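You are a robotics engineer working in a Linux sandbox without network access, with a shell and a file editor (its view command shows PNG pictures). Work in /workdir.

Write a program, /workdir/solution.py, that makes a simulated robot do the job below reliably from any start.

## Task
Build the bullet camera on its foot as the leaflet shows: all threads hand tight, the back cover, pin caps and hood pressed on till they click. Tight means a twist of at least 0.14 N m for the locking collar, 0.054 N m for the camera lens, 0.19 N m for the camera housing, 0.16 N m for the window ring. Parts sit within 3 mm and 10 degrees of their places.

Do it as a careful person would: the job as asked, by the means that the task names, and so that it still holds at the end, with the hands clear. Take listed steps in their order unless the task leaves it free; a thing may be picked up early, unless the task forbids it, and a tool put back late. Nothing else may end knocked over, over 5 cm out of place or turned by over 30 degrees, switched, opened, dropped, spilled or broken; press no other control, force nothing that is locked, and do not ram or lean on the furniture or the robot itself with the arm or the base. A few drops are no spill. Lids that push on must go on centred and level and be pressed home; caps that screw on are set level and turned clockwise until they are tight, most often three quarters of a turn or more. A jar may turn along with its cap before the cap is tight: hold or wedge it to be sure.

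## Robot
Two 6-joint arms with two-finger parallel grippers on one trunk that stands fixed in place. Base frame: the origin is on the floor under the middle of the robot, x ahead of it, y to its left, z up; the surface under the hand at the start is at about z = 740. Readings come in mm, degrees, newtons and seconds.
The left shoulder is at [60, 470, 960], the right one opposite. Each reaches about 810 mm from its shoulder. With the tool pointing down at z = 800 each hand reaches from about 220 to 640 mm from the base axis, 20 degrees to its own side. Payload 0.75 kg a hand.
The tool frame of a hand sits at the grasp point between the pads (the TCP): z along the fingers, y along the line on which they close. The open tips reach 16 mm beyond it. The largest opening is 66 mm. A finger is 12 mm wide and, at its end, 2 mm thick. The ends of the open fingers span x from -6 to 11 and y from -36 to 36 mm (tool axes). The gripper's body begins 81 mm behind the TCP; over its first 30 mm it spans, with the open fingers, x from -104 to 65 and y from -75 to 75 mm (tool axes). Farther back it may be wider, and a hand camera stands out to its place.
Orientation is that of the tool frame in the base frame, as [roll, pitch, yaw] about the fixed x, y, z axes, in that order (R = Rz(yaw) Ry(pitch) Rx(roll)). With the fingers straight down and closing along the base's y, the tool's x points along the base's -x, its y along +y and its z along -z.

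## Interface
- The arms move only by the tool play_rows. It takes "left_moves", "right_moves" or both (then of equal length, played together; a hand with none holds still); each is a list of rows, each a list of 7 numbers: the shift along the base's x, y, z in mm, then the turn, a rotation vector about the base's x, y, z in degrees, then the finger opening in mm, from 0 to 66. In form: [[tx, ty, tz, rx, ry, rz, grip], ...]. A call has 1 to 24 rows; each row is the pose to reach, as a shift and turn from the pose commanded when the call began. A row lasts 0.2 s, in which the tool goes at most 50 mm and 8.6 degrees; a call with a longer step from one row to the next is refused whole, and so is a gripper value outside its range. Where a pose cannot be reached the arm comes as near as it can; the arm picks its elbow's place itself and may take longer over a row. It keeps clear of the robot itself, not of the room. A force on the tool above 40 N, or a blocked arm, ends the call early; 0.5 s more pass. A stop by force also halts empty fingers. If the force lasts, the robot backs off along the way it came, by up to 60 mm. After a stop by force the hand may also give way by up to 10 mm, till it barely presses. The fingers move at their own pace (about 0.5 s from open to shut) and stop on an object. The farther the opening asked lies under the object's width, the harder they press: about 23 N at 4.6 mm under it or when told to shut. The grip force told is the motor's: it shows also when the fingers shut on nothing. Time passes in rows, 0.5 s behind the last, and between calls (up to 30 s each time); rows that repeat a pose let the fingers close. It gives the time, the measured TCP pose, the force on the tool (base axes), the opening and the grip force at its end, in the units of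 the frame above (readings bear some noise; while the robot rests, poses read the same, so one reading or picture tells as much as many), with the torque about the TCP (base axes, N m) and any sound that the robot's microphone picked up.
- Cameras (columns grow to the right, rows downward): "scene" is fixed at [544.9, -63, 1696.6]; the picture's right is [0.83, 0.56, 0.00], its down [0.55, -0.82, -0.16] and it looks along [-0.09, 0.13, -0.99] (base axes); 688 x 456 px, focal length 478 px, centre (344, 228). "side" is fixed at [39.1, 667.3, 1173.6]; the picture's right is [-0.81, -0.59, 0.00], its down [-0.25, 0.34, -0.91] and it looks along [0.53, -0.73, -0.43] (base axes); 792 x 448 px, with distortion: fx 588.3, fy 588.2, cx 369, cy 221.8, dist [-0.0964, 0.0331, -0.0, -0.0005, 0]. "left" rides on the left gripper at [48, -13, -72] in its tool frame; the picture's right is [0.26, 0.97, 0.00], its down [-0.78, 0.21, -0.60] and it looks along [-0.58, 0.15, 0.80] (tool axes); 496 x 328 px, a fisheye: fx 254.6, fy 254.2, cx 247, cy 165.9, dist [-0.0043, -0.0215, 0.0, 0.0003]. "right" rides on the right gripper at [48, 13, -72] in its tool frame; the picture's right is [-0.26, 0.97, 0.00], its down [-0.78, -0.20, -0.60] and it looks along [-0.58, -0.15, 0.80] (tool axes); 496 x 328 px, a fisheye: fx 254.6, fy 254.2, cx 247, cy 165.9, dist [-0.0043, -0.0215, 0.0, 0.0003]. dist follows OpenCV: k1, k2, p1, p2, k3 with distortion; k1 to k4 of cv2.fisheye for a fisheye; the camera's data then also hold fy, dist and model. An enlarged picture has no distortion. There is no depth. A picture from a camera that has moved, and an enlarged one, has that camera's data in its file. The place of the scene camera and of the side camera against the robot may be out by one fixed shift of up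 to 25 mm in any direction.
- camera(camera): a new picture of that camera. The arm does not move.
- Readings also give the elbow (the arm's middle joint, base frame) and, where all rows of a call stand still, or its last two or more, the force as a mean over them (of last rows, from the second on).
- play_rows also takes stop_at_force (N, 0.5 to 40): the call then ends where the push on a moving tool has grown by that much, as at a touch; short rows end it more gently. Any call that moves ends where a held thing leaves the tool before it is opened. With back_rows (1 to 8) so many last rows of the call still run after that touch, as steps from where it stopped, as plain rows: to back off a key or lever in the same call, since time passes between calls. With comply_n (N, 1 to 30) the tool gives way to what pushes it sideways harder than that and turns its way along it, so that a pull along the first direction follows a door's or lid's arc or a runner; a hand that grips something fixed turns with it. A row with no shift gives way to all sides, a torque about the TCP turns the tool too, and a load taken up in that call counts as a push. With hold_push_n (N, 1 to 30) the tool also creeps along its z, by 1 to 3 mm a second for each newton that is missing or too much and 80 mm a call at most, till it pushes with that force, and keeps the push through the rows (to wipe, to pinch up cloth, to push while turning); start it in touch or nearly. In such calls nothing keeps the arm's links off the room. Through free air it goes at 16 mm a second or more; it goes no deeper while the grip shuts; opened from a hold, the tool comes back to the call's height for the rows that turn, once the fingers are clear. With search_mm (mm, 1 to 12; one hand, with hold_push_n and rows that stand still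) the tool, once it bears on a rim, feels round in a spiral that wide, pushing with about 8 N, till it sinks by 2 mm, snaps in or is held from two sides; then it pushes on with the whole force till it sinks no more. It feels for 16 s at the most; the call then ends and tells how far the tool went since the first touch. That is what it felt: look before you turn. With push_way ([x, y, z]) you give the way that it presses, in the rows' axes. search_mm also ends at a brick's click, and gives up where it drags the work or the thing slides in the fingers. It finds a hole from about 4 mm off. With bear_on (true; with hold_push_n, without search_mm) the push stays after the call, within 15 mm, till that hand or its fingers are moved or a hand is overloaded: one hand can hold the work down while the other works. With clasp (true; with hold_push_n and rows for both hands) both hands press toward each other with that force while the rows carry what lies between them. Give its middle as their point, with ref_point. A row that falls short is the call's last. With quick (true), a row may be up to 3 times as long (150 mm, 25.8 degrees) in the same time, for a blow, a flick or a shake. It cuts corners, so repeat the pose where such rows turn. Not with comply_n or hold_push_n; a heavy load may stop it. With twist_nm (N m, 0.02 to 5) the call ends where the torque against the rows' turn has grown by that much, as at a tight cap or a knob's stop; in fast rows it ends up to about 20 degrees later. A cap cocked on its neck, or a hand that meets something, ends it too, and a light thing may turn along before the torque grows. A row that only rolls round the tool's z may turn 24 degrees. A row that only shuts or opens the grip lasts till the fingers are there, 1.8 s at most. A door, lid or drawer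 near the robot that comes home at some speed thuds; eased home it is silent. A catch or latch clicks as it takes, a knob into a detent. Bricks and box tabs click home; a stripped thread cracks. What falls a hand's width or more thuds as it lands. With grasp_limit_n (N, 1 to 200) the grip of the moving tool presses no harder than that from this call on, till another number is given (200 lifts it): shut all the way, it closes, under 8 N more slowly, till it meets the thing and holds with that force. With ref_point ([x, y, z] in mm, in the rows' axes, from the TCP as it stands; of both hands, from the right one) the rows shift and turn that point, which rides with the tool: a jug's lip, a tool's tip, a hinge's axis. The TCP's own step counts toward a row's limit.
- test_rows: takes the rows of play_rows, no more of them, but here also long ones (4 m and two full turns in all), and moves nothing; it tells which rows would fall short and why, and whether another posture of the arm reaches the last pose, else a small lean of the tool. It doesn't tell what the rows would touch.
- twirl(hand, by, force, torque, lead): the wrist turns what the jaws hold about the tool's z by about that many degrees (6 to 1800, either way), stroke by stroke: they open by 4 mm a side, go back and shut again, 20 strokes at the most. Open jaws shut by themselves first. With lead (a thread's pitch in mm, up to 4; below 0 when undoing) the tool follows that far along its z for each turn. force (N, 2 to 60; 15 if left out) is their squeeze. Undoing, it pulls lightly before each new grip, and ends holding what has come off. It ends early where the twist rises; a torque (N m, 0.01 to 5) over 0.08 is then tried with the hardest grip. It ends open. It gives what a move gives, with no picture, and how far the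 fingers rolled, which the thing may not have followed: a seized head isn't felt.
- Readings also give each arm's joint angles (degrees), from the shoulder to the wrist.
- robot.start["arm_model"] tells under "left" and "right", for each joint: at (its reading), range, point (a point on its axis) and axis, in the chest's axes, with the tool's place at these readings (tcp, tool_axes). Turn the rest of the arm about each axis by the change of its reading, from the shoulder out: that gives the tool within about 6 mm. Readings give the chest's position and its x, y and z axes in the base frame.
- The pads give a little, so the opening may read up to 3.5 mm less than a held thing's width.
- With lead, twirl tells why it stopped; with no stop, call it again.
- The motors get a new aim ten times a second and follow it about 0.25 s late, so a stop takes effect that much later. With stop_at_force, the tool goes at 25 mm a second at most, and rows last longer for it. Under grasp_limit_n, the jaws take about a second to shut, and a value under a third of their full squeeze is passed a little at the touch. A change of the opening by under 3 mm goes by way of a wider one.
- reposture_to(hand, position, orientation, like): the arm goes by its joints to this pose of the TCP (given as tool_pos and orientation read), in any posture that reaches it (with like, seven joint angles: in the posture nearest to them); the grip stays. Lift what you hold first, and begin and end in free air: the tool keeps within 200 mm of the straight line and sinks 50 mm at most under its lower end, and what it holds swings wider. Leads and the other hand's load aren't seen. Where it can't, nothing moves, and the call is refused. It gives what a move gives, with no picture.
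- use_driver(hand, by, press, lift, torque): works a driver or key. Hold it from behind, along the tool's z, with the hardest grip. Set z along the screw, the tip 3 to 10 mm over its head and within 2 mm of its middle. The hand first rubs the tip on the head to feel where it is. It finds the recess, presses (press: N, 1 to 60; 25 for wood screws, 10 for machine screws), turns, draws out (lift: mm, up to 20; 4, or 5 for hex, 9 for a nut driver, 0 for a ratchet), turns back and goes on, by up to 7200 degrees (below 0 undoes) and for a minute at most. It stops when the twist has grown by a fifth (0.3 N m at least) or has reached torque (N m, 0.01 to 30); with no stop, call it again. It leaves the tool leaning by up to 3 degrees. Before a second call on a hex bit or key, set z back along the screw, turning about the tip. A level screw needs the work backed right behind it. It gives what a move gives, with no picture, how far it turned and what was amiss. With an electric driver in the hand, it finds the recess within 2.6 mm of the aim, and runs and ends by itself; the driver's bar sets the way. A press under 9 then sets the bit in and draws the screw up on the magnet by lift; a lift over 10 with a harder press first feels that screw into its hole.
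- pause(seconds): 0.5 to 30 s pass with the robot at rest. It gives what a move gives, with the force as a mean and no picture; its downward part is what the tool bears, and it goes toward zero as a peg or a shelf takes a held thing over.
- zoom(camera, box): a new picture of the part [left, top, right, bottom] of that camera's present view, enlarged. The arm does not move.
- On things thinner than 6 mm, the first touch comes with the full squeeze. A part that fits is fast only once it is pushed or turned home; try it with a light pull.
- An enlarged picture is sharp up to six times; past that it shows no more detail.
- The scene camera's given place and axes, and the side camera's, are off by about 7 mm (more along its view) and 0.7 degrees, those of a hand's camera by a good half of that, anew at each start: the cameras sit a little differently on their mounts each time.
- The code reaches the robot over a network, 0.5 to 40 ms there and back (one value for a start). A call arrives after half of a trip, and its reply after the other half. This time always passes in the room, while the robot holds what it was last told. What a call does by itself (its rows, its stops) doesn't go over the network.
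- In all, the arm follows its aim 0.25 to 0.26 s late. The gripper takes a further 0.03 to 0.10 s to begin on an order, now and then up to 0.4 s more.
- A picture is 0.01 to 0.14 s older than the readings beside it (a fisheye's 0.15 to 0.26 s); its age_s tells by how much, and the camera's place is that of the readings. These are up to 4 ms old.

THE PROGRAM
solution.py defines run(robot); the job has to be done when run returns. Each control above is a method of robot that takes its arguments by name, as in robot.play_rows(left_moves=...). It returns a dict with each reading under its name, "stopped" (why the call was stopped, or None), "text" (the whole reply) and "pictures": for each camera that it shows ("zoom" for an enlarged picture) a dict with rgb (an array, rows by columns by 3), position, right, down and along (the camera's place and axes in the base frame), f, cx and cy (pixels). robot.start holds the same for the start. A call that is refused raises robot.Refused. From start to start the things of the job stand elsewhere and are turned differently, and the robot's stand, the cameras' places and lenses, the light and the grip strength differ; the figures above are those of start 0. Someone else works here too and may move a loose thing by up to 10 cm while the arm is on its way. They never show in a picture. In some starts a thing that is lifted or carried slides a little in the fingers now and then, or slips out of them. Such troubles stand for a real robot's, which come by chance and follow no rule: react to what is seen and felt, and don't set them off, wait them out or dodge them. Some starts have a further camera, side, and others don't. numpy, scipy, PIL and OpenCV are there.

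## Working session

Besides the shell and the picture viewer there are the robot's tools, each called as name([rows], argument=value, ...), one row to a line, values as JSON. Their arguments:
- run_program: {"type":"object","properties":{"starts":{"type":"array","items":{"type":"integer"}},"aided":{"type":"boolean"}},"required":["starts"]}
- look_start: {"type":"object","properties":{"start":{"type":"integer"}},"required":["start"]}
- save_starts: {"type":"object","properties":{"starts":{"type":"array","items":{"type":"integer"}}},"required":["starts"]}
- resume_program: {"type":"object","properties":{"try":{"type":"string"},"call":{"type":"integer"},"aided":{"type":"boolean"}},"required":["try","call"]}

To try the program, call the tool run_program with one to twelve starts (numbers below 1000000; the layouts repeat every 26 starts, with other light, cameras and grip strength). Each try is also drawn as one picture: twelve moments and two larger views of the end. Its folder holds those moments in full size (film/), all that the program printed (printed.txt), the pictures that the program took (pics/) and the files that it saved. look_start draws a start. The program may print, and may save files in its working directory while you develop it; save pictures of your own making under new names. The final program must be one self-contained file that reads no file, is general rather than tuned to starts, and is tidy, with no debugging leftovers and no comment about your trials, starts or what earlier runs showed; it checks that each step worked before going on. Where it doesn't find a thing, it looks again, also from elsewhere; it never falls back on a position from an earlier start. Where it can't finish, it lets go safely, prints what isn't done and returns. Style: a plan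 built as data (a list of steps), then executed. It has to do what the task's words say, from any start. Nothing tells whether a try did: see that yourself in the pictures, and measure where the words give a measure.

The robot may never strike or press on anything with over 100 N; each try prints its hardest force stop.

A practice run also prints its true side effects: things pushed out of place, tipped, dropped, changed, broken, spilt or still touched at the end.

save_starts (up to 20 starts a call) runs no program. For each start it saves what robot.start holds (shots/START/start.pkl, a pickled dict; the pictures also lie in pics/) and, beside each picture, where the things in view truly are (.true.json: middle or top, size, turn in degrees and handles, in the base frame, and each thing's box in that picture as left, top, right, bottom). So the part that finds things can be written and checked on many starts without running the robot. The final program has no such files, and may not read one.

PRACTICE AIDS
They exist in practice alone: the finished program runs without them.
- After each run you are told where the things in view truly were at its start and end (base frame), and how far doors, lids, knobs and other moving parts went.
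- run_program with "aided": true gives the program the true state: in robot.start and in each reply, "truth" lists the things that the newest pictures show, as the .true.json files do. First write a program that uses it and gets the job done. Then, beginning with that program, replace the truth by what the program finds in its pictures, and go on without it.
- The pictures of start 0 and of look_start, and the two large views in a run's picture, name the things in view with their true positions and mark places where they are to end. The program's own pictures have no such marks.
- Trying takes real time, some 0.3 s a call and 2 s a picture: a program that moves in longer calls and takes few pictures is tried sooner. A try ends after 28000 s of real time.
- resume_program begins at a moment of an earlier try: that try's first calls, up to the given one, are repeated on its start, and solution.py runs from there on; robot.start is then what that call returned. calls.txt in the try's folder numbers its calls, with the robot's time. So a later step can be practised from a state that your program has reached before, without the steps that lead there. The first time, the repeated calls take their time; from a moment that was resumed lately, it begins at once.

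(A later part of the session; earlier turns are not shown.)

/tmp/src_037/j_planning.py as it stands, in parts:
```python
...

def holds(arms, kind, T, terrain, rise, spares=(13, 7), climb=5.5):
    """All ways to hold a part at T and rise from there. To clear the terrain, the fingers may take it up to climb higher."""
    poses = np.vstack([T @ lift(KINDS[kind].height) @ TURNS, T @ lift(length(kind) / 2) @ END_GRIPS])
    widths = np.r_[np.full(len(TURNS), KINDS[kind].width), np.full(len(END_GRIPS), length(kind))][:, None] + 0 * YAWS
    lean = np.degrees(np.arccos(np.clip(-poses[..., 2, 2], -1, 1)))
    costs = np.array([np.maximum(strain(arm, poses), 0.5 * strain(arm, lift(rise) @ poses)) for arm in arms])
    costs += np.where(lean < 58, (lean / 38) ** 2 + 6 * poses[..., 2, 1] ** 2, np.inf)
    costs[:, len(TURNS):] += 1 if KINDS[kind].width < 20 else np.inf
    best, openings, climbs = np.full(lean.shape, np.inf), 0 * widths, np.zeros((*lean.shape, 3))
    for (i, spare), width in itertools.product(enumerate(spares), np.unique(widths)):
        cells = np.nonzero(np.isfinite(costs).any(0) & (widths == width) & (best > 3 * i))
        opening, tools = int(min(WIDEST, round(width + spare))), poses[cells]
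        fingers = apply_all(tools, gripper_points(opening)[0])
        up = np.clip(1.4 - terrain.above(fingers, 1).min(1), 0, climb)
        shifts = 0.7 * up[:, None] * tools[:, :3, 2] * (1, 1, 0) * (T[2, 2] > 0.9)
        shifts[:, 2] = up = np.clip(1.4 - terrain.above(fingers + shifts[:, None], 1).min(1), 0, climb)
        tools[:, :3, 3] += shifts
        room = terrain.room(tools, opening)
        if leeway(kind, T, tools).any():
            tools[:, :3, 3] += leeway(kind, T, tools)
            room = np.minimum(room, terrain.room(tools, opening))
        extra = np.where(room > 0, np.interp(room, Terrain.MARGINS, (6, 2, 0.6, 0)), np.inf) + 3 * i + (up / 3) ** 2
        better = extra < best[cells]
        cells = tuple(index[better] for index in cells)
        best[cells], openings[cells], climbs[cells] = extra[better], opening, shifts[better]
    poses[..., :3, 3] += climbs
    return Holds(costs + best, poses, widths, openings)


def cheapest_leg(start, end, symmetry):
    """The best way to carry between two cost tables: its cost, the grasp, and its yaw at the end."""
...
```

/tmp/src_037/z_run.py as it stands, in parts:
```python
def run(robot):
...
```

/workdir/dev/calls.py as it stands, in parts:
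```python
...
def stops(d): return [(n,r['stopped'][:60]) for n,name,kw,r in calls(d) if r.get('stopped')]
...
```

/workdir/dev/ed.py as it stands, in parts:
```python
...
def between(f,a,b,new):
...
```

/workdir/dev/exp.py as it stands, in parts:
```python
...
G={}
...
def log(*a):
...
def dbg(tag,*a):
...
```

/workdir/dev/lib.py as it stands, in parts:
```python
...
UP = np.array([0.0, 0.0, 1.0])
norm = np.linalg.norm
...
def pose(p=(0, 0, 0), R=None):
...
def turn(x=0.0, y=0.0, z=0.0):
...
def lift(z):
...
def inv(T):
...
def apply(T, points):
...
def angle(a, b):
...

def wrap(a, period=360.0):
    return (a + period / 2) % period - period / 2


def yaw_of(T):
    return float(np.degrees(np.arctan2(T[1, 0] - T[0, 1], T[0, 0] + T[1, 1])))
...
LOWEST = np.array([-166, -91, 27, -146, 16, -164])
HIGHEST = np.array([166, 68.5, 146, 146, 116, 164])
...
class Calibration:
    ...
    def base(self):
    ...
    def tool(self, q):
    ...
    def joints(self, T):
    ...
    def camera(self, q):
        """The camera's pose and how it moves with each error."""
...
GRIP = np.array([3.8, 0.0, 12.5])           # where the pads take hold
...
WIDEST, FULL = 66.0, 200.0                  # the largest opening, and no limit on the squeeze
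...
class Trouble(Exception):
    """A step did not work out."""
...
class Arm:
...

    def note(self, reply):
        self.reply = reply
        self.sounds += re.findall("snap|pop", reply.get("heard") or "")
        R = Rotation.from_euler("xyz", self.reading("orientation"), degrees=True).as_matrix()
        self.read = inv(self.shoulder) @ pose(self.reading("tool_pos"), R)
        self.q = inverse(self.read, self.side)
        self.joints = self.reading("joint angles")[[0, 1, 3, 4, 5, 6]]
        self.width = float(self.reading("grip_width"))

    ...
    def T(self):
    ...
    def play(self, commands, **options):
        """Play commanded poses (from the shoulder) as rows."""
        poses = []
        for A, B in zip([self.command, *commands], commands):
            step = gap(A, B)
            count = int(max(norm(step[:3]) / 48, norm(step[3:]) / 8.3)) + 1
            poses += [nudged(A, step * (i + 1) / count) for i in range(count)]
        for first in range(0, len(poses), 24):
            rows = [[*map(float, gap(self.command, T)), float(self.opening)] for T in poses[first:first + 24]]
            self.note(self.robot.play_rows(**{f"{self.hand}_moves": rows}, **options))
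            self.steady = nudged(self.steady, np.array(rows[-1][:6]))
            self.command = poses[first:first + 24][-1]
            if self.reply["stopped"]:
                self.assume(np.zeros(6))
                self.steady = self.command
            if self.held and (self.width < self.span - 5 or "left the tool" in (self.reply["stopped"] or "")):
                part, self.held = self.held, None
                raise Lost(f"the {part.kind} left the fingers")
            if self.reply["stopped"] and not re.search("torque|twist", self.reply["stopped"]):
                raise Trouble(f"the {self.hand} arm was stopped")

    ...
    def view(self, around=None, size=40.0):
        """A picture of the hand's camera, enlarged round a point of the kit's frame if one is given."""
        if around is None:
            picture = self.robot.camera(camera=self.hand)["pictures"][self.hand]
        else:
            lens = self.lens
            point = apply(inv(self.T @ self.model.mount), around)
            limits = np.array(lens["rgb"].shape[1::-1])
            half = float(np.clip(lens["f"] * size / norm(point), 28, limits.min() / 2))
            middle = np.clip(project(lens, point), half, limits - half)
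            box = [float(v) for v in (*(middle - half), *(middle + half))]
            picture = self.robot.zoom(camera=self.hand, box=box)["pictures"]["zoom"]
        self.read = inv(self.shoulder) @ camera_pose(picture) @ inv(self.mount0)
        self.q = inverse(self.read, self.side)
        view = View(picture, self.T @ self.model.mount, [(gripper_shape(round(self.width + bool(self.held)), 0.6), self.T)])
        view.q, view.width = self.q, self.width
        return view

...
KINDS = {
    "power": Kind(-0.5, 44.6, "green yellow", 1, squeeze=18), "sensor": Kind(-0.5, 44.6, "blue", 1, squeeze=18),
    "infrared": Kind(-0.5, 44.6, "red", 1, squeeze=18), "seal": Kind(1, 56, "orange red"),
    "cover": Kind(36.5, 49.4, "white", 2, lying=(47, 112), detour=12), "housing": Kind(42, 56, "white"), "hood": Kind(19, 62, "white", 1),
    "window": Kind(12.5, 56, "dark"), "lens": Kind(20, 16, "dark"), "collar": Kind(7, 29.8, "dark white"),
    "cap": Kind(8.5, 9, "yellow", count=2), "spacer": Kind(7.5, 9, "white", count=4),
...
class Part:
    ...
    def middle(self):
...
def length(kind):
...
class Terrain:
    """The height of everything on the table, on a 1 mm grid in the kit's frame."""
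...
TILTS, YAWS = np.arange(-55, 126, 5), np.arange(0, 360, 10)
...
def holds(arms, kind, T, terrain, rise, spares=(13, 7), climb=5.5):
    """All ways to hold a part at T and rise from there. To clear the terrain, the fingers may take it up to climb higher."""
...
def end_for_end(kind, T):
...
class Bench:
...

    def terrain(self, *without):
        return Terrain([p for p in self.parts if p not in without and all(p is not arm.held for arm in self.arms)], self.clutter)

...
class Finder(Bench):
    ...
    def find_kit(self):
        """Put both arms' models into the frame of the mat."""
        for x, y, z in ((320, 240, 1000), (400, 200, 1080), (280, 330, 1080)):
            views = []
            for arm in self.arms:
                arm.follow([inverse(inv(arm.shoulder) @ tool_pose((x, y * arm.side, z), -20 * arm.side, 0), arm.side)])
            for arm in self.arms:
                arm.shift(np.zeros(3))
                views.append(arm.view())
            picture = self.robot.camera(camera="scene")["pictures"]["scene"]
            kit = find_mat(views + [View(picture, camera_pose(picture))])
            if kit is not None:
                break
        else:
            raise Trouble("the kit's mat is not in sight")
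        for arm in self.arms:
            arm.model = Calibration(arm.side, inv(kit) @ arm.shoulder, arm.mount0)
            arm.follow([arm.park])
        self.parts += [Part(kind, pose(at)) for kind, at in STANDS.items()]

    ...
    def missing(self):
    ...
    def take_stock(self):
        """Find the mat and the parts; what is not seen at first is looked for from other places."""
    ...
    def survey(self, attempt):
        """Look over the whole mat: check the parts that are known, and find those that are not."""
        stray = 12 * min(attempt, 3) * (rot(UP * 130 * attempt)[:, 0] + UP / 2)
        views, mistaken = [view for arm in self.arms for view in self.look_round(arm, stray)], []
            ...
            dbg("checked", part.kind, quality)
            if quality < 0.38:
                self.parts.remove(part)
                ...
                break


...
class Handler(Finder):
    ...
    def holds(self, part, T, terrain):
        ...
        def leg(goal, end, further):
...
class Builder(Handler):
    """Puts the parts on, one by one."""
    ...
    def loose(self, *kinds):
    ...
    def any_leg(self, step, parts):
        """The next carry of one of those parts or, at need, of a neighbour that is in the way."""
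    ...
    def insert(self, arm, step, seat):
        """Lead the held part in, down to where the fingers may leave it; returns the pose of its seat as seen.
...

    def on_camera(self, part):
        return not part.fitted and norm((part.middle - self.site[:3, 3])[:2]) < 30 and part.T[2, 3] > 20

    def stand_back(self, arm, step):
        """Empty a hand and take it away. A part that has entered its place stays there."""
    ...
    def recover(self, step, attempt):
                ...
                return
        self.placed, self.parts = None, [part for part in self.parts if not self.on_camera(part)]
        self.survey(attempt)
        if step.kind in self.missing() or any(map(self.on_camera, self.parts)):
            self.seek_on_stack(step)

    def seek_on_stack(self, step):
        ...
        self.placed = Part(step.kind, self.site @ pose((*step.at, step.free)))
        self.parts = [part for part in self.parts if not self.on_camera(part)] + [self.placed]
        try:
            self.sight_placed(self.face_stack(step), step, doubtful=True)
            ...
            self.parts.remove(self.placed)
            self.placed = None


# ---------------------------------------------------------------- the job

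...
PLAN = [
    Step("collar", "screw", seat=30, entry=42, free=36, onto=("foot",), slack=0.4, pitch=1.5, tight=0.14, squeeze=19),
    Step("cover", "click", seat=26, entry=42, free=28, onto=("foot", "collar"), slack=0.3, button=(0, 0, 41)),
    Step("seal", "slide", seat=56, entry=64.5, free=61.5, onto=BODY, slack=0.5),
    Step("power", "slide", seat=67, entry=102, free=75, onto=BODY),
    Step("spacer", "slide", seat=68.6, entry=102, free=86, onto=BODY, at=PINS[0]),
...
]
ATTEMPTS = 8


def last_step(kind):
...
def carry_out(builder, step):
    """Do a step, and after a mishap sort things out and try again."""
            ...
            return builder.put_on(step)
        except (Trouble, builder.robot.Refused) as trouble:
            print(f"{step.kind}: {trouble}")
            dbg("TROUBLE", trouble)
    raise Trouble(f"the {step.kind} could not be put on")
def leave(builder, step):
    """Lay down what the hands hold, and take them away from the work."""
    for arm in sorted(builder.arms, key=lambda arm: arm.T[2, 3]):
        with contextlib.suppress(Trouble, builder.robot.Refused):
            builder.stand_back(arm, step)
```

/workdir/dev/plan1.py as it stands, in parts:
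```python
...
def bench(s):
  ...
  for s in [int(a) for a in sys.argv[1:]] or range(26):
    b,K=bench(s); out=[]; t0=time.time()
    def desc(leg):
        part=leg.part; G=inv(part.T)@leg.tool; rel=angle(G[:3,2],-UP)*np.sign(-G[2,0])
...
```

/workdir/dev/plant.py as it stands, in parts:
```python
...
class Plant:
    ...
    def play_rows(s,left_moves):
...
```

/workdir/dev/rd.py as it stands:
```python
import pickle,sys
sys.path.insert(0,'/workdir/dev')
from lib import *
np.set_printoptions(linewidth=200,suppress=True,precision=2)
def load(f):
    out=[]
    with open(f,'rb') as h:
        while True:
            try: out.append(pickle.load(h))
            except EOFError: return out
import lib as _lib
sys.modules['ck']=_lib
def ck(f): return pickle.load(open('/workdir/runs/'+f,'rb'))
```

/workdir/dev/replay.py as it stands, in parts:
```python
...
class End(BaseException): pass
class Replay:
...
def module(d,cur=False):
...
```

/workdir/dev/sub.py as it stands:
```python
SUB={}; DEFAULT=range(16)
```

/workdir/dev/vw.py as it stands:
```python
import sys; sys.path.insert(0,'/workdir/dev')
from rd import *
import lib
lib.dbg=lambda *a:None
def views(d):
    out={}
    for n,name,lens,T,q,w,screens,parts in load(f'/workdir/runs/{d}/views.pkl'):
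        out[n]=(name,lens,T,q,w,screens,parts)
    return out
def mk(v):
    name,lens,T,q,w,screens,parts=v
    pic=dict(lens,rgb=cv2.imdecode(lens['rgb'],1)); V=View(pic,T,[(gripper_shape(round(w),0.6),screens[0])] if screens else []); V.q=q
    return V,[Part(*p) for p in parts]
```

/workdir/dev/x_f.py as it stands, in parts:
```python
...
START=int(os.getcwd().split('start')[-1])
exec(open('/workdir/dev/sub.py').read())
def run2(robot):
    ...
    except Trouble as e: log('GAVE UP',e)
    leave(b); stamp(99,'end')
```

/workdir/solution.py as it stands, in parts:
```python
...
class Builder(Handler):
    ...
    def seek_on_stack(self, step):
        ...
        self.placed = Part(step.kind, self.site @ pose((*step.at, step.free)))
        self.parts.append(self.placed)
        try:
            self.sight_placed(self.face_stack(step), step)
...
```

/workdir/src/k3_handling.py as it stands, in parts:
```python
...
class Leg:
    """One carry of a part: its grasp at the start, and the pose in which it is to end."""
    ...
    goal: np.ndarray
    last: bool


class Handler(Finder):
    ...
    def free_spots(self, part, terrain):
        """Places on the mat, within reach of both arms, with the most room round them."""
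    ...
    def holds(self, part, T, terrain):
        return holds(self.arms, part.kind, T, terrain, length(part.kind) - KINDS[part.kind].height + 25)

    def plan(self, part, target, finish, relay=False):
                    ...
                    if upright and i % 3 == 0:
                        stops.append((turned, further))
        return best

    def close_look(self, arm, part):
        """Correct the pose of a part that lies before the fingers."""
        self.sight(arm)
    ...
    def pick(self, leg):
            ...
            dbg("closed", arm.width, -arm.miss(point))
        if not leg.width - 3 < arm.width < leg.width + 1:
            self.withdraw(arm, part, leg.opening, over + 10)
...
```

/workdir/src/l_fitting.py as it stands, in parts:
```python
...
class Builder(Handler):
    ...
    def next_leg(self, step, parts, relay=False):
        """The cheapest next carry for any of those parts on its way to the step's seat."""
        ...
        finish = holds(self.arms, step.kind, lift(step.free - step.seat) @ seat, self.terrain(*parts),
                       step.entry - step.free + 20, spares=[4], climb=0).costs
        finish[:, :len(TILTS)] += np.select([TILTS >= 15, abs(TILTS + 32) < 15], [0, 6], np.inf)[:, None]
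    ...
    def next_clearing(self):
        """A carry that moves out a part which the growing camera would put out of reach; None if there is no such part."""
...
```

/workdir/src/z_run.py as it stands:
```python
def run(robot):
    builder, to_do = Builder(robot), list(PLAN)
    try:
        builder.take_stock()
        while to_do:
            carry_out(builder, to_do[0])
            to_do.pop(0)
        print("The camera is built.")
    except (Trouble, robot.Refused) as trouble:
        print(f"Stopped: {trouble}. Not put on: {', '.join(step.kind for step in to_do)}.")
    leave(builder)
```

```bash
cd /workdir; cat > /tmp/e4.py <<'E'
import sys; sys.path.insert(0,'dev'); from ed import *
F='src/l_fitting.py'
sub(F,'''    def on_camera(self, part):
        return not part.fitted and norm((part.middle - self.site[:3, 3])[:2]) < 30 and part.T[2, 3] > 20

''','')
sub('src/k1_bench.py','''    def terrain(self''','''    def on_camera(self, part):
        return norm((part.middle - self.site[:3, 3])[:2]) < 30 and part.T[2, 3] > 20

    def terrain(self''')
sub('src/k2_finding.py','if quality < 0.38:','if quality < 0.38 or self.on_camera(part):')
sub(F,'''        self.placed, self.parts = None, [part for part in self.parts if not self.on_camera(part)]
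        self.survey(attempt)
        if step.kind in self.missing() or any(map(self.on_camera, self.parts)):
''','''        self.placed = None
        self.survey(attempt)
        if step.kind in self.missing():
''')
sub(F,'''        self.parts = [part for part in self.parts if not self.on_camera(part)] + [self.placed]
''','''        self.parts.append(self.placed)
''')
sub('src/a_maths.py','''def wrap(a, period=360.0):
    return (a + period / 2) % period - period / 2


''','')
open('src/z_run.py','w').write('''def run(robot):
    builder, done = Builder(robot), 0
    try:
        builder.take_stock()
        for step in PLAN:
            carry_out(builder, step)
            done += 1
        print("The camera is built.")
    except MISHAPS as trouble:
        print(f"Stopped: {trouble}. Not put on: {', '.join(step.kind for step in PLAN[done:])}.")
    leave(builder, PLAN[min(done, len(PLAN) - 1)])
''')
M='src/m_plan.py'
sub(M,'except (Trouble, builder.robot.Refused) as trouble:','except MISHAPS as trouble:')
sub(M,'suppress(Trouble, builder.robot.Refused)','suppress(*MISHAPS)')
sub(M,'ATTEMPTS = 8\n','ATTEMPTS = 8\nMISHAPS = Trouble, ValueError               # the latter where a picture or a search leaves nothing to compute with\n')
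sub('src/h_arm.py','''            self.note(self.robot.play_rows(**{f"{self.hand}_moves": rows}, **options))
''','''            self.note(self.ask("play_rows", **{f"{self.hand}_moves": rows}, **options))
''')
sub('src/h_arm.py','''    def note(self, reply):''','''    def ask(self, control, **arguments):
        try:
            return getattr(self.robot, control)(**arguments)
        except self.robot.Refused as refusal:
            raise Trouble(f"the robot refused: {refusal}") from None

    def note(self, reply):''')
sub('src/h_arm.py','self.robot.camera(camera=self.hand)','self.ask("camera", camera=self.hand)')
sub('src/h_arm.py','self.robot.zoom(camera=self.hand, box=box)','self.ask("zoom", camera=self.hand, box=box)')
sub('src/k2_finding.py','self.robot.camera(camera="scene")','arm.ask("camera", camera="scene")')
sub(M,'dbg("TROUBLE", trouble)','dbg("TROUBLE", trouble, traceback.format_exc() if isinstance(trouble, ValueError) else "")')
sub('dev/x_f.py',"exec(open('/workdir/dev/sub.py').read())","SUB={}; DEFAULT=range(16)")
sub('dev/x_f.py',"leave(b);","leave(b,PLAN[i]);")
sub('dev/x_f.py',"t0=time.time()\n","t0=time.time(); i=0\n")
E
python /tmp/e4.py; grep -n "wrap(" dev/*.py | grep -v lib.py | cut -c1-60; python dev/build.py dev/exp.py dev/x_f.py; python dev/chk.py solution.py; grep -n "self.robot" src/*.py; cat > /tmp/t7.py <<'E'
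import sys; sys.path.insert(0,'/workdir/dev')
from plan1 import *
b,K=bench(6); s=pickle.load(open('/tmp/s6.pkl','rb'))
b.parts=[Part(*p) for p in s['parts']]; b.clutter=s['clutter']+70*UP; b.site=s['site']
for a,mm in zip(b.arms,s['models']): a.model.__dict__.update(mm)
sp=[p for p in b.parts if p.kind=='spacer' and not p.fitted][0]
t=time.time(); leg=b.any_leg(PLAN[8],[sp]); print(leg.cost,leg.last,leg.part.kind,np.unique(b.clutter[:,2]),time.time()-t)
E
python /tmp/t7.py
```

```text
dev/det1.py:15:        R.setdefault(k,[]).append(f'{s}:{q:.2
dev/det2.py:15:        p=P[0]; found.remove(p); parts.append
dev/yawt.py:10:                q,T=polish(m[2],[V],pose(p+(.
src/h_arm.py:23:        self.robot, self.hand, self.side = robot, hand, 1 if hand == "left" else -1
src/h_arm.py:39:            return getattr(self.robot, control)(**arguments)
src/h_arm.py:40:        except self.robot.Refused as refusal:
src/k1_bench.py:7:        self.robot = robotTraceback (most recent call last):
  File "/workdir/dev/chk.py", line 4, in <module>
    src=open(f).read(); m=types.ModuleType('m'); sys.modules['m']=m; code=compile(src,f,'exec'); exec(code,m.__dict__)
                                                                                                 ~~~~^^^^^^^^^^^^^^^^^
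  File "solution.py", line 2475, in <module>
    START=int(os.getcwd().split('start')[-1])
ValueError: invalid literal for int() with base 10: '/workdir'
Traceback (most recent call last):
  File "/tmp/t7.py", line 7, in <module>
    t=time.time(); leg=b.any_leg(PLAN[8],[sp]); print(leg.cost,leg.last,leg.part.kind,np.unique(b.clutter[:,2]),time.time()-t)
                       ~~~~~~~~~^^^^^^^^^^^^^^
  File "/workdir/dev/lib.py", line 2079, in any_leg
    raise Trouble(f"no hand can take the {step.kind}")
lib.Trouble: no hand can take the spacer
```

```bash
cd /workdir; cat > /tmp/t7.py <<'E'
import sys; sys.path.insert(0,'/workdir/dev')
from plan1 import *
b,K=bench(6); s=pickle.load(open('/tmp/s6.pkl','rb'))
b.parts=[Part(*p) for p in s['parts']]; b.clutter=s['clutter']+70*UP; b.site=s['site']
for a,mm in zip(b.arms,s['models']): a.model.__dict__.update(mm)
sp=[p for p in b.parts if p.kind=='spacer' and not p.fitted][0]
for z in (60,50,44,40,36,32,28,24,10):
  b.clutter[:,2]=z
  for f in range(2):
    h=b.holds(sp,sp.T,b.terrain(sp)); c=h.costs
    txt=''
    for k in np.argsort(c.ravel())[:3]:
        a,i,j=np.unravel_index(k,c.shape)
        if np.isfinite(c[a,i,j]): P=h.poses[i,j]; txt+=f" {a} {TILTS[i] if i<len(TILTS) else 'E'} {YAWS[j]} c{c[a,i,j]:.1f} lean{angle(P[:3,2],-UP):.0f} z{P[:3,2].round(1)} y{P[:3,1].round(1)}|"
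    print(z,f,np.isfinite(c).sum(),txt); sp.T=end_for_end('spacer',sp.T)
print([(p.kind,p.middle.round()) for p in b.loose()])
E
python /tmp/t7.py
```

```text
60 0 0 
60 1 0 
50 0 0 
50 1 0 
44 0 0 
44 1 0 
40 0 0 
40 1 0 
36 0 0 
36 1 0 
32 0 0 
32 1 0 
28 0 0 
28 1 1  1 105 270 c8.6 lean25 z[-0.4 -0.  -0.9] y[ 0.8 -0.5 -0.3]|
24 0 3  1 85 90 c6.9 lean21 z[-0.3  0.1 -0.9] y[-0.8  0.5  0.3]| 1 80 90 c8.1 lean22 z[-0.4  0.  -0.9] y[-0.8  0.5  0.3]| 1 90 90 c13.8 lean20 z[-0.3  0.2 -0.9] y[-0.8  0.5  0.3]|
24 1 5  1 100 270 c6.1 lean22 z[-0.4  0.  -0.9] y[ 0.8 -0.5 -0.3]| 1 95 270 c6.7 lean21 z[-0.3  0.1 -0.9] y[ 0.8 -0.5 -0.3]| 1 105 270 c7.2 lean25 z[-0.4 -0.  -0.9] y[ 0.8 -0.5 -0.3]|
10 0 12  1 100 90 c6.0 lean23 z[-0.2  0.3 -0.9] y[-0.8  0.5  0.3]| 1 95 90 c6.0 lean21 z[-0.3  0.3 -0.9] y[-0.8  0.5  0.3]| 1 90 90 c6.2 lean20 z[-0.3  0.2 -0.9] y[-0.8  0.5  0.3]|
10 1 20  1 85 270 c4.2 lean21 z[-0.3  0.3 -0.9] y[ 0.8 -0.5 -0.3]| 1 90 270 c4.6 lean20 z[-0.3  0.2 -0.9] y[ 0.8 -0.5 -0.3]| 1 95 270 c5.3 lean21 z[-0.3  0.1 -0.9] y[ 0.8 -0.5 -0.3]|
[('infrared', array([-135.,  155.,   12.])), ('housing', array([-136., -266.,   27.])), ('hood', array([  35., -259.,   24.])), ('lens', array([  80., -169.,   13.])), ('cap', array([-112.,   82.,    6.])), ('cap', array([-60.,   3.,   6.])), ('spacer', array([ -50., -307.,   -5.])), ('window', array([-224.,  -92.,    5.]))]
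```

```bash
cd /workdir; cat > /tmp/t10.py <<'E'
exec(open('/tmp/t7.py').read().split('for z in')[0])
import dataclasses
for z in (70,52,36):
 for sh in (0,2,3,4):
  b.clutter[:,2]=z
  for f in range(2):
    lib.KINDS['spacer']=dataclasses.replace(lib.KINDS['spacer'],height=7.5+sh)
    h=holds(b.arms,'spacer',sp.T,b.terrain(sp),25,spares=(13,7,4)); c=h.costs
    txt=''
    for k in np.argsort(c.ravel())[:1]:
        a,i,j=np.unravel_index(k,c.shape)
        if np.isfinite(c[a,i,j]): P=h.poses[i,j]; txt+=f" {a} {TILTS[i] if i<len(TILTS) else 'E'} {YAWS[j]} c{c[a,i,j]:.1f} lean{angle(P[:3,2],-UP):.0f} z{P[:3,2].round(1)} y{P[:3,1].round(1)} op{h.openings[i,j]} grip z {apply(P,GRIP).round(1)}"
    print(z,sh,f,np.isfinite(c).sum(),txt); sp.T=end_for_end('spacer',sp.T)
ter=Terrain([]); 
h=holds(b.arms,'spacer',pose((0,-20,0))@sp.T,ter,25); c=h.costs
for k in np.argsort(c.ravel())[:5]:
    a,i,j=np.unravel_index(k,c.shape); P=h.poses[i,j]; print(f" {a} {TILTS[i] if i<len(TILTS) else 'E'} {YAWS[j]} c{c[a,i,j]:.1f} lean{angle(P[:3,2],-UP):.0f} z{P[:3,2].round(1)} y{P[:3,1].round(1)}", b.arms[a].model.joints(P).round())
print(b.arms[1].model.base[:3,3],LOWEST,HIGHEST)
E
python /tmp/t10.py
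```

```text
70 0 0 0 
70 0 1 0 
70 2 0 0 
70 2 1 2  1 105 290 c15.6 lean14 z[-0.1 -0.2 -1. ] y[ 0.9 -0.5 -0. ] op13.0 grip z [ -52.  -310.7    0.4]
70 3 0 0 
70 3 1 4  1 110 290 c13.0 lean19 z[-0.2 -0.3 -0.9] y[ 0.9 -0.5 -0. ] op16.0 grip z [ -52.5 -311.6    0.4]
70 4 0 0 
70 4 1 3  1 110 290 c10.0 lean19 z[-0.2 -0.3 -0.9] y[ 0.9 -0.5 -0. ] op22.0 grip z [ -53.  -312.5    0.4]
52 0 0 0 
52 0 1 0 
52 2 0 0 
52 2 1 2  1 105 290 c15.6 lean14 z[-0.1 -0.2 -1. ] y[ 0.9 -0.5 -0. ] op13.0 grip z [ -52.  -310.7    0.4]
52 3 0 0 
52 3 1 4  1 110 290 c13.0 lean19 z[-0.2 -0.3 -0.9] y[ 0.9 -0.5 -0. ] op16.0 grip z [ -52.5 -311.6    0.4]
52 4 0 0 
52 4 1 3  1 110 290 c10.0 lean19 z[-0.2 -0.3 -0.9] y[ 0.9 -0.5 -0. ] op22.0 grip z [ -53.  -312.5    0.4]
36 0 0 0 
36 0 1 0 
36 2 0 0 
36 2 1 9  1 90 290 c11.1 lean1 z[ 0.  0. -1.] y[ 0.9 -0.5 -0. ] op16.0 grip z [ -52.  -310.7   -0.8]
36 3 0 0 
36 3 1 13  1 105 290 c9.6 lean14 z[-0.1 -0.2 -1. ] y[ 0.9 -0.5 -0. ] op22.0 grip z [ -52.5 -311.6    0.4]
36 4 0 1  1 80 90 c12.4 lean22 z[-0.4  0.  -0.9] y[-0.8  0.5  0.3] op22.0 grip z [ -47.1 -302.     0.6]
36 4 1 13  1 105 280 c8.0 lean17 z[-0.3 -0.1 -1. ] y[ 0.9 -0.5 -0.2] op22.0 grip z [ -53.  -312.5   -1.8]
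 1 90 70 c0.6 lean1 z[ 0.  0. -1.] y[-0.9  0.5  0. ] [ 15.  44.  82.  -2.  55. -48.]
 1 85 70 c0.6 lean4 z[-0.  -0.1 -1. ] y[-0.9  0.5  0. ] [ 17.  46.  78.  -6.  60. -44.]
 1 95 70 c0.6 lean6 z[ 0.   0.1 -1. ] y[-0.9  0.5  0. ] [ 13.  42.  86.   3.  50. -53.]
 1 100 70 c0.7 lean11 z[ 0.1  0.2 -1. ] y[-0.9  0.5  0. ] [ 12.  41.  90.  10.  45. -59.]
 1 105 70 c0.8 lean16 z[ 0.1  0.2 -1. ] y[-0.9  0.5  0. ] [ 10.  40.  93.  17.  41. -67.]
[-524.42 -441.73  209.2 ] [-166  -91   27 -146   16 -164] [166.   68.5 146.  146.  116.  164. ]
```

```bash
cd /workdir; python dev/plan1.py > /tmp/plan_before.txt 2>&1 & cd /workdir; sleep 3; cat > /tmp/e5.py <<'E'
import sys; sys.path.insert(0,'dev'); from ed import *
F='src/j_planning.py'
sub(F,'''def holds(arms, kind, T, terrain, rise, spares=(13, 7), climb=5.5):
    """All ways to hold a part at T and rise from there. To clear the terrain, the fingers may take it up to climb higher."""
''','''def holds(arms, kind, T, terrain, rise, ways, climb=0.0):
    """All grasps of a part at T from which the arms can rise.

    ways lists, best first, how much wider than the part the fingers may open and how far towards its
    top they may take it. To clear the terrain they may also take it up to climb higher.
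    """
''')
sub(F,'for (i, spare), width in itertools.product(enumerate(spares), np.unique(widths)):','for (i, (spare, slide)), width in itertools.product(enumerate(ways), np.unique(widths)):')
sub(F,'''        opening, tools = int(min(WIDEST, round(width + spare))), poses[cells]
''','''        opening, along = int(min(WIDEST, round(width + spare))), T[:3, 2] * slide * (width == KINDS[kind].width)
        tools = pose(along) @ poses[cells]
''')
sub(F,'extra[better], opening, shifts[better]','extra[better], opening, along + shifts[better]')
sub('src/k3_handling.py','''        return holds(self.arms, part.kind, T, terrain, length(part.kind) - KINDS[part.kind].height + 25)
''','''        kind, lying = KINDS[part.kind], abs(T[2, 2]) < 0.5
        ways = [(13, 0), (7, 0)] + [(7, 2.5), (4, 4.5)] * int(lying and kind.width < 20)
        return holds(self.arms, part.kind, T, terrain, length(part.kind) - kind.height + 25, ways, min(5.5, kind.width / 4) if lying else 5.5)
''')
sub('src/l_fitting.py','spares=[4], climb=0).costs','[(4, 0)]).costs')
E
python /tmp/e5.py; python dev/build.py; cat > /tmp/t10.py <<'E'
exec(open('/tmp/t7.py').read().split('for z in')[0])
for z in (70,52,36):
  b.clutter[:,2]=z
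  for f in range(2):
    h=b.holds(sp,sp.T,b.terrain(sp)); c=h.costs
    txt=''
    for k in np.argsort(c.ravel())[:2]:
        a,i,j=np.unravel_index(k,c.shape)
        if np.isfinite(c[a,i,j]): P=h.poses[i,j]; txt+=f" {a} {TILTS[i] if i<len(TILTS) else 'E'} {YAWS[j]} c{c[a,i,j]:.1f} lean{angle(P[:3,2],-UP):.0f} z{P[:3,2].round(1)} y{P[:3,1].round(1)} op{h.openings[i,j]} grip {apply(P,GRIP).round(1)}"
    print(z,f,np.isfinite(c).sum(),txt); sp.T=end_for_end('spacer',sp.T)
leg=b.any_leg(PLAN[8],[sp]); print(leg.cost,leg.last,leg.part.kind,np.unique(b.clutter[:,2]))
print(sp.middle)
E
python /tmp/t10.py; wait; cat /tmp/plan_before.txt
```

```text
70 0 0 
70 1 0 
52 0 0 
52 1 0 
36 0 0 
36 1 3  1 95 290 c15.4 lean4 z[-0.  -0.1 -1. ] y[ 0.9 -0.5 -0. ] op13.0 grip [ -53.2 -312.9   -3.2] 1 100 290 c15.7 lean9 z[-0.1 -0.1 -1. ] y[ 0.9 -0.5 -0. ] op13.0 grip [ -53.2 -312.9   -2.9]
30.70303700293768 False spacer [36.]
[ -50.04 -307.26   -5.04]
0 [0. 0.] 24s <capr12(t0g35)> <spacerr17(t0g40T)> cap:r10(t0g-5)l4(t0g35) hood:r9(t0g-10)l4(t0g25)
1 [  0. 100.] 19s cap:r28(t88g90E)l7(t90g45) hood:r10(t0g35)l2(t0g15)
2 [0. 0.] 11s 
3 [0. 0.] 12s <spacerr11(t0g35)> cap:r15(t88g50)
4 [ 0. 50.] 22s <spacerl11(t0g30)> lens:r18(t90g90E)l5(t90g55) [lens 60] cap:l25(t90g75)l10(t90g45)
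5 [0. 0.] 15s cap:r11(t0g25)l4(t0g35) hood:r9(t0g-5)l3(t0g25)
6 [ 50. -50.] 19s spacer:r12(t90g50) [lens 50] cap:l11(t0g40) hood:r10(t0g-15)r4(t0g35)
7 [0. 0.] 16s 
8 [  0. -50.] 19s <spacerl18(t0g45)> cap:l11(t0g45)
9 [0. 0.] 13s 
10 [0. 0.] 16s cap:r21(t88g85)l7(t90g45)
11 [   0. -100.] 13s 
12 [  0. 100.] 20s spacer:r9(t0g-25)l2(t0g15) cap:l11(t0g40) cap:r16(t0g-30)l2(t0g15) housing:r6(t0g5)l1(t0g25)
13 [  0. 100.] 23s collar:r6(t0g15)l1(t0g15) spacer:r11(t0g35)l2(t0g15) cap:r12(t0g-10)l6(t0g15) cap:r8(t0g15)l2(t0g15) housing:r6(t0g15)l0(t0g15)
14 [0. 0.] 11s 
15 [0. 0.] 24s spacer:l15(t90g55) cap:r9(t0g-5)l4(t0g35) hood:r9(t0g-5)l3(t0g25)
16 [0. 0.] 13s 
17 [   0. -100.] 20s <lensr9(t0g35)> cap:r18(t0g-25)
18 [   0. -100.] 8s 
19 [   0. -100.] 11s 
20 [   0. -100.] 17s <spacerr10(t0g-35)> hood:r9(t0g20)r3(t0g20)
21 [0. 0.] 13s 
22 [  0. -50.] 13s 
23 [ 0. 50.] 16s <spacerl10(t0g-30)> [lens 60] hood:r11(t10g40)l3(t0g20)
24 [0. 0.] 14s <hoodr8(t0g15)> spacer:r14(t0g50)
25 [0. 0.] 15s <housingl11(t0g40)> cap:r11(t0g30)l4(t0g35) hood:r9(t0g15)l4(t0g25)
```

```bash
cd /workdir; sed -i 's/^                try: leg=b.make_way(parts); txt+=.*$/                leg=b.make_way(parts)/; s/^                except Trouble: txt+=.INF.; break$/                if leg is None: txt+="INF"; break\n                txt+="way "+leg.part.kind/' dev/plan1.py; python dev/plan1.py 1 3 4 > /tmp/p1.txt 2>&1 & python dev/plan1.py 6 10 15 18; wait; cat /tmp/p1.txt
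```

```text
6 [ 50. -50.] 20s <spacerr21(t90g-40T)> [lens 50] cap:l11(t0g40) hood:r10(t0g-15)r4(t0g35)
10 [0. 0.] 22s cap:r23(t88g90E)l7(t90g45)
15 [0. 0.] 34s spacer:l17(t90g90)r6(t90g50) cap:r9(t0g-5)l4(t0g35) hood:r9(t0g-5)l3(t0g25)
18 [   0. -100.] 9s 
Traceback (most recent call last):
  File "/workdir/dev/plan1.py", line 54, in <module>
    if _ or leg.cost>10 or 'g-' in txt: out.append(step.kind+':'+txt)
            ^^^^^^^^
AttributeError: 'NoneType' object has no attribute 'cost'
```

```bash
cd /workdir; cat /tmp/p1.txt | head -3; grep -A8 "^plan \(cap\|spacer\|lens\).* tilt \(8\|9\)[0-9] " runs/03[67]_start*/log.txt | grep -E "plan|closed|TROUBLE" | sed 's/runs.//; s/.log.txt//; s/  */ /g' | cut -c1-150; cat > /tmp/t11.py <<'E'
import sys; sys.path.insert(0,'/workdir/dev')
from plan1 import *
import vw
for s in (1,3,4,10,15,18):
    b,K=bench(s); V=vw.views(f'037_start{s}')
    n=min(k for k in V if V[k][0]=='seen'); b.parts=[Part(*p) for p in V[n][6]]
    for p in b.parts:
        if p.T[2,2]<0.5 and KINDS[p.kind].width<20:
            ter=b.terrain(p); txt=''
            for ways,climb in (([(13,0),(7,0)],5.5),([(13,0),(7,0),(7,2.5),(4,4.5)],KINDS[p.kind].width/4),([(13,0),(7,0),(7,2.5),(4,4.5)],3.2)):
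                h=holds(b.arms,p.kind,p.T,ter,25,ways,climb); c=h.costs; a,i,j=np.unravel_index(c.argmin(),c.shape); P=h.poses[i,j]
                txt+=f" | n{np.isfinite(c).sum()} c{c.min():.1f} {TILTS[i] if i<len(TILTS) else 'E'} lean{angle(P[:3,2],-UP):.0f} op{h.openings[i,j]:.0f} up{(apply(P,GRIP)-p.middle)[2]:.1f}"
            print(s,p.kind,p.middle.round(),p.T[:3,2].round(2),txt)
E
python /tmp/t11.py
```

```text
Traceback (most recent call last):
  File "/workdir/dev/plan1.py", line 54, in <module>
    if _ or leg.cost>10 or 'g-' in txt: out.append(step.kind+':'+txt)
037_start1:plan cap [ 125. -265. -6.] tilt 87 cost 29.2 right lean 38 grasp 125 w 9.0 22.0 to [ -58. -155. 4.] t90 t 1702.0
037_start1:plan cap [ -60. -146. 4.] tilt 93 cost 16.4 left lean 49 grasp -45 w 9.0 22.0 to [-170. -85. 0.] t0 t 1758.1
037_start1-closed 7.8 [1.64 0.36 0.09]
037_start10:plan cap [-221. -175. -6.] tilt 88 cost 19.5 right lean 39 grasp 50 w 9.0 22.0 to [-170. -54. 0.] t0 t 1246.7
037_start10:plan cap [-220. -176. -7.] tilt 88 cost 20.8 right lean 44 grasp -45 w 9.0 22.0 to [-170. -54. 0.] t0 t 1293.9
037_start10-closed 7.4 [-0.54 0.5 0.09]
037_start15:plan spacer [-222. 218. -5.] tilt 90 cost 15.3 left lean 35 grasp 55 w 9.0 22.0 LAST t 916.4
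037_start15-closed 7.5 [-0.45 -0.87 -0.52]
037_start3:plan cap [ 9. -310. -5.] tilt 89 cost 20.2 right lean 1 grasp 90 w 9.0 22.0 to [-164. -31. 4.] t90 t 1147.3
037_start3-closed 7.6 [ 0.06 -0.28 0.51]
037_start3:plan cap [-169. -30. 4.] tilt 90 cost 10.9 left lean 40 grasp 50 w 9.0 22.0 LAST t 1205.0
037_start3:plan cap [-169. -30. 4.] tilt 91 cost 11.1 left lean 36 grasp 55 w 9.0 22.0 LAST t 1228.7
037_start3-closed 7.6 [1.21 0.23 0.03]
1 cap [ 125. -265.   -6.] [ 1.   -0.02  0.06]  | n11 c5.8 115 lean30 op22 up3.9 | n5 c9.2 125 lean38 op16 up2.3 | n7 c5.9 120 lean35 op22 up3.3
3 cap [   9. -310.   -5.] [-0.   -1.    0.01]  | n108 c0.6 85 lean4 op22 up0.0 | n69 c0.6 85 lean4 op22 up0.0 | n87 c0.6 85 lean4 op22 up0.0
4 lens [ 149. -257.   -0.] [0.26 0.96 0.03]  | n5 c4.3 120 lean37 op29 up1.5 | n5 c4.3 120 lean37 op29 up1.5 | n5 c4.3 120 lean37 op29 up1.5
4 cap [-219.  190.   -6.] [-0.98 -0.17 -0.03]  | n24 c5.9 100 lean13 op22 up2.5 | n15 c6.1 95 lean10 op22 up2.1 | n21 c5.9 100 lean13 op22 up2.5
10 cap [-221. -175.   -6.] [-0.91 -0.41  0.03]  | n91 c3.0 90 lean10 op22 up2.5 | n32 c2.9 85 lean11 op22 up2.3 | n54 c3.0 90 lean10 op22 up2.5
15 spacer [-222.  218.   -5.] [ 1.    0.05 -0.  ]  | n66 c4.2 110 lean22 op22 up2.8 | n27 c3.9 110 lean22 op22 up2.2 | n35 c4.2 110 lean22 op22 up2.8
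18 spacer [121.  17.  -6.] [ 1.   -0.07 -0.01]  | n0 cinf -55 lean144 op0 up-0.0 | n0 cinf -55 lean144 op0 up-0.0 | n0 cinf -55 lean144 op0 up-0.0
```

```bash
cd /workdir; cat > /tmp/e6.py <<'E'
import sys; sys.path.insert(0,'dev'); from ed import *
F='src/k3_handling.py'
sub(F,'''        kind, lying = KINDS[part.kind], abs(T[2, 2]) < 0.5
        ways = [(13, 0), (7, 0)] + [(7, 2.5), (4, 4.5)] * int(lying and kind.width < 20)
        return holds(self.arms, part.kind, T, terrain, length(part.kind) - kind.height + 25, ways, min(5.5, kind.width / 4) if lying else 5.5)
''','''        kind = KINDS[part.kind]
        climb = min(5.5, kind.width / 3) if abs(T[2, 2]) < 0.5 else 5.5
        return holds(self.arms, part.kind, T, terrain, length(part.kind) - kind.height + 25, (13, 7), climb)

    def rough_leg(self, part, terrain):
        """A carry of a small lying part to the open mat, in any grip from above: even one across its corners."""
        kind, legs = KINDS[part.kind], []
        frames = [pose(part.middle)] + [pose(spot + UP * kind.width / 2) for spot in self.free_spots(part, terrain)]
        start, *ends = [holds(self.arms, part.kind, T @ lift(-kind.height), terrain, 25, (kind.width + 6, kind.width + 2), 2.5) for T in frames]
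        for T, end in zip(frames[1:], ends):
            cost, (arm, *cell), last = cheapest_leg(start.costs, end.costs, 0)
            goal = T @ turn(z=YAWS[last] - YAWS[cell[1]]) @ inv(frames[0]) @ part.T
            legs.append(Leg(cost + 20, part, self.arms[arm], start.poses[tuple(cell)], kind.width, start.openings[tuple(cell)], goal, False, True))
        return legs
''')
sub(F,'def rough_leg(','def rough_legs(')
sub(F,'"""A carry of a small lying part','"""Carries of a small lying part')
sub(F,'''    last: bool
''','''    last: bool
    rough: bool = False                     # whether the fingers may take the part askew
''')
sub(F,'''                        stops.append((turned, further))
        return best
''','''                        stops.append((turned, further))
        if KINDS[part.kind].width < 20 and abs(part.T[2, 2]) < 0.5 and start.costs.min() > 7:
            best = min([best, *self.rough_legs(part, terrain)], key=lambda leg: leg.cost)
        return best
''')
sub(F,'if not leg.width - 3 < arm.width < leg.width + 1:','if not leg.width - 3 < arm.width < (leg.opening - 4 if leg.rough else leg.width + 1):')
F='src/j_planning.py'
between(F,'def holds(','    poses = np.vstack','''def holds(arms, kind, T, terrain, rise, spares, climb=0.0):
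    """All ways to hold a part at T and rise from there, with the fingers opened by one of the spares more than its width.

    To clear the terrain, they may take it up to climb higher.
    """
''')
sub(F,'for (i, (spare, slide)), width in itertools.product(enumerate(ways), np.unique(widths)):','for (i, spare), width in itertools.product(enumerate(spares), np.unique(widths)):')
sub(F,'''        opening, along = int(min(WIDEST, round(width + spare))), T[:3, 2] * slide * (width == KINDS[kind].width)
        tools = pose(along) @ poses[cells]
''','''        opening, tools = int(min(WIDEST, round(width + spare))), poses[cells]
''')
sub(F,'extra[better], opening, along + shifts[better]','extra[better], opening, shifts[better]')
sub('src/l_fitting.py','[(4, 0)]).costs','[4]).costs')
E
python /tmp/e6.py; python dev/build.py; cat > dev/rpsave.py <<'E'
"""rpsave.py RUN STEP: replay a run till that step begins, and save the state in /tmp/st_RUN.pkl"""
import sys,re; sys.path.insert(0,'/workdir/dev')
import replay,pickle,numpy as np
d='/workdir/runs/'+sys.argv[1]; N=int([l for l in open(d+'/log.txt') if l.startswith(f'===== {sys.argv[2]} ')][0].split('call')[1].split()[0]); m=replay.module(d)
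def hook(n):
    if n==N+1:
        b=m.G['b']
        pickle.dump(dict(parts=[(p.kind,p.T,p.fitted) for p in b.parts],clutter=b.clutter,site=b.site,models=[dict(a.model.__dict__) for a in b.arms]),open(f'/tmp/st_{sys.argv[1]}.pkl','wb'))
        raise replay.End('saved')
try: m.run(replay.Replay(d,hook))
except replay.End as e: print(e)
E
(python dev/rpsave.py 037_start18 0; python dev/rpsave.py 037_start1 0) & (python dev/rpsave.py 037_start4 0; python dev/rpsave.py 037_start6 0); wait
cat > /tmp/t12.py <<'E'
import sys; sys.path.insert(0,'/workdir/dev')
from plan1 import *
def state(run):
    b,K=bench(int(run.split('start')[1])%26); s=pickle.load(open(f'/tmp/st_{run}.pkl','rb'))
    b.parts=[Part(*p) for p in s['parts']]; b.clutter=s['clutter']*(1,1,0)+70*UP; b.site=s['site']
    for a,mm in zip(b.arms,s['models']): a.model.__dict__.update(mm)
    return b
def show(l):
    if l is None: return 'None'
    return f"{l.part.kind} {l.part.middle.round()} c{l.cost:.1f} {l.arm.hand} lean{angle(l.tool[:3,2],-UP):.0f} y{l.tool[:3,1].round(1)} op{l.opening} up{(apply(l.tool,GRIP)-l.part.middle).round(1)} rough={l.rough} last={l.last} to {l.goal[:3,3].round()} q{l.arm.model.joints(l.tool).round()}"
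if __name__=='__main__':
  for s in sys.argv[1:]:
    b=state(f'037_start{s}')
    for p in b.loose():
        if p.T[2,2]<0.5 and KINDS[p.kind].width<20:
            print(s,p.T[:3,2].round(2),'clutter',norm(b.clutter[:,:2]-p.middle[:2],axis=1).min().round(),show(b.next_leg(last_step(p.kind),[p])))
            print('   rough',[show(l) for l in b.rough_legs(p,b.terrain(p))][:1])
    print('  clearing',show(b.next_clearing()))
E
python /tmp/t12.py 18 6 1 4
```

```text
saved
saved
saved
saved
18 [ 1.   -0.07 -0.01] clutter 25.0 spacer [121.  17.  -6.] cinf left lean144 y[0.1 1.  0.2] op0.0 up[ 2.  -0.1 -0. ] rough=False last=True to [ 0. 17. 81.] q[ 37. 103.  11. 142. 133. 130.]
   rough ['spacer [121.  17.  -6.] cinf left lean55 y[0. 1. 0.] op0.0 up[0. 0. 0.] rough=True last=False to [-175.   84.    5.] q[ 36.  85.  11.  34. 126.  45.]']
  clearing spacer [83. 34.  6.] c10.7 right lean35 y[-0.8  0.6 -0. ] op22.0 up[-0.  0.  2.] rough=False last=False to [-170.   83.    0.] q[ 37.  64.  47.  11.  32. -26.]
6 [0.49 0.87 0.02] clutter 45.0 spacer [ -50. -307.   -5.] c27.1 right lean15 y[ 1. -0.  0.] op24.0 up[ 0.  -0.5  2.5] rough=True last=False to [-157.  -20.    4.] q[ 22.  47.  77. -19.  64. 119.]
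   rough ['spacer [ -50. -307.   -5.] c27.5 right lean15 y[ 1. -0.  0.] op24.0 up[ 0.  -0.5  2.5] rough=True last=False to [-133.   27.    4.] q[ 22.  47.  77. -19.  64. 119.]']
  clearing spacer [ -50. -307.   -5.] c27.1 right lean15 y[ 1. -0.  0.] op24.0 up[ 0.  -0.5  2.5] rough=True last=False to [-157.  -20.    4.] q[ 22.  47.  77. -19.  64. 119.]
1 [ 1.   -0.02  0.06] clutter 82.0 cap [ 125. -265.   -6.] c23.9 right lean38 y[ 0.  1. -0.] op16.0 up[ 2.5 -0.1  2.3] rough=False last=False to [-146. -123.    4.] q[ 36.  65.  49. -38.  39.  60.]
   rough ['cap [ 125. -265.   -6.] c30.8 right lean35 y[0. 1. 0.] op20.0 up[0.9 0.  2.1] rough=True last=False to [-144. -123.    4.] q[ 35.  66.  46. -32.  42.  53.]']
  clearing housing [105. -25.  27.] c8.0 left lean35 y[0.5 0.9 0. ] op66.0 up[-0. -0. 15.] rough=False last=False to [-138. -157.    0.] q[33. 57. 54. -3. 33.  4.]
4 [0.26 0.96 0.03] clutter 42.0 lens [ 149. -257.   -0.] c16.7 right lean29 y[-0.9  0.3 -0.3] op29.0 up[1.8 6.7 1. ] rough=False last=False to [-123.  -27.    8.] q[ 23.  63.  48.   9.  37. -57.]
   rough ['lens [ 149. -257.   -0.] c24.2 right lean30 y[-0.2  1.   0. ] op38.0 up[0. 0. 0.] rough=True last=False to [-149.  -38.    8.] q[ 27.  62.  50. -11.  37.  27.]']
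4 [-0.98 -0.17 -0.03] clutter 275.0 cap [-219.  190.   -6.] c17.3 left lean38 y[ 0.2 -1.   0.2] op16.0 up[-2.5 -0.4  2.9] rough=False last=True to [ 0. 17. 94.] q[  61.   25.  145. -112.   33.    2.]
   rough ['cap [-219.  190.   -6.] c26.5 left lean5 y[-0. -1.  0.] op24.0 up[-0.  0.  0.] rough=True last=False to [-166.  -45.    5.] q[  39.   24.  123.    5.   36. -146.]']
  clearing spacer [ 53. -26.   6.] c10.4 left lean30 y[0.5 0.9 0. ] op22.0 up[-0. -0.  2.] rough=False last=False to [-162.  -49.    0.] q[41. 62. 49. -9. 39. 16.]
```

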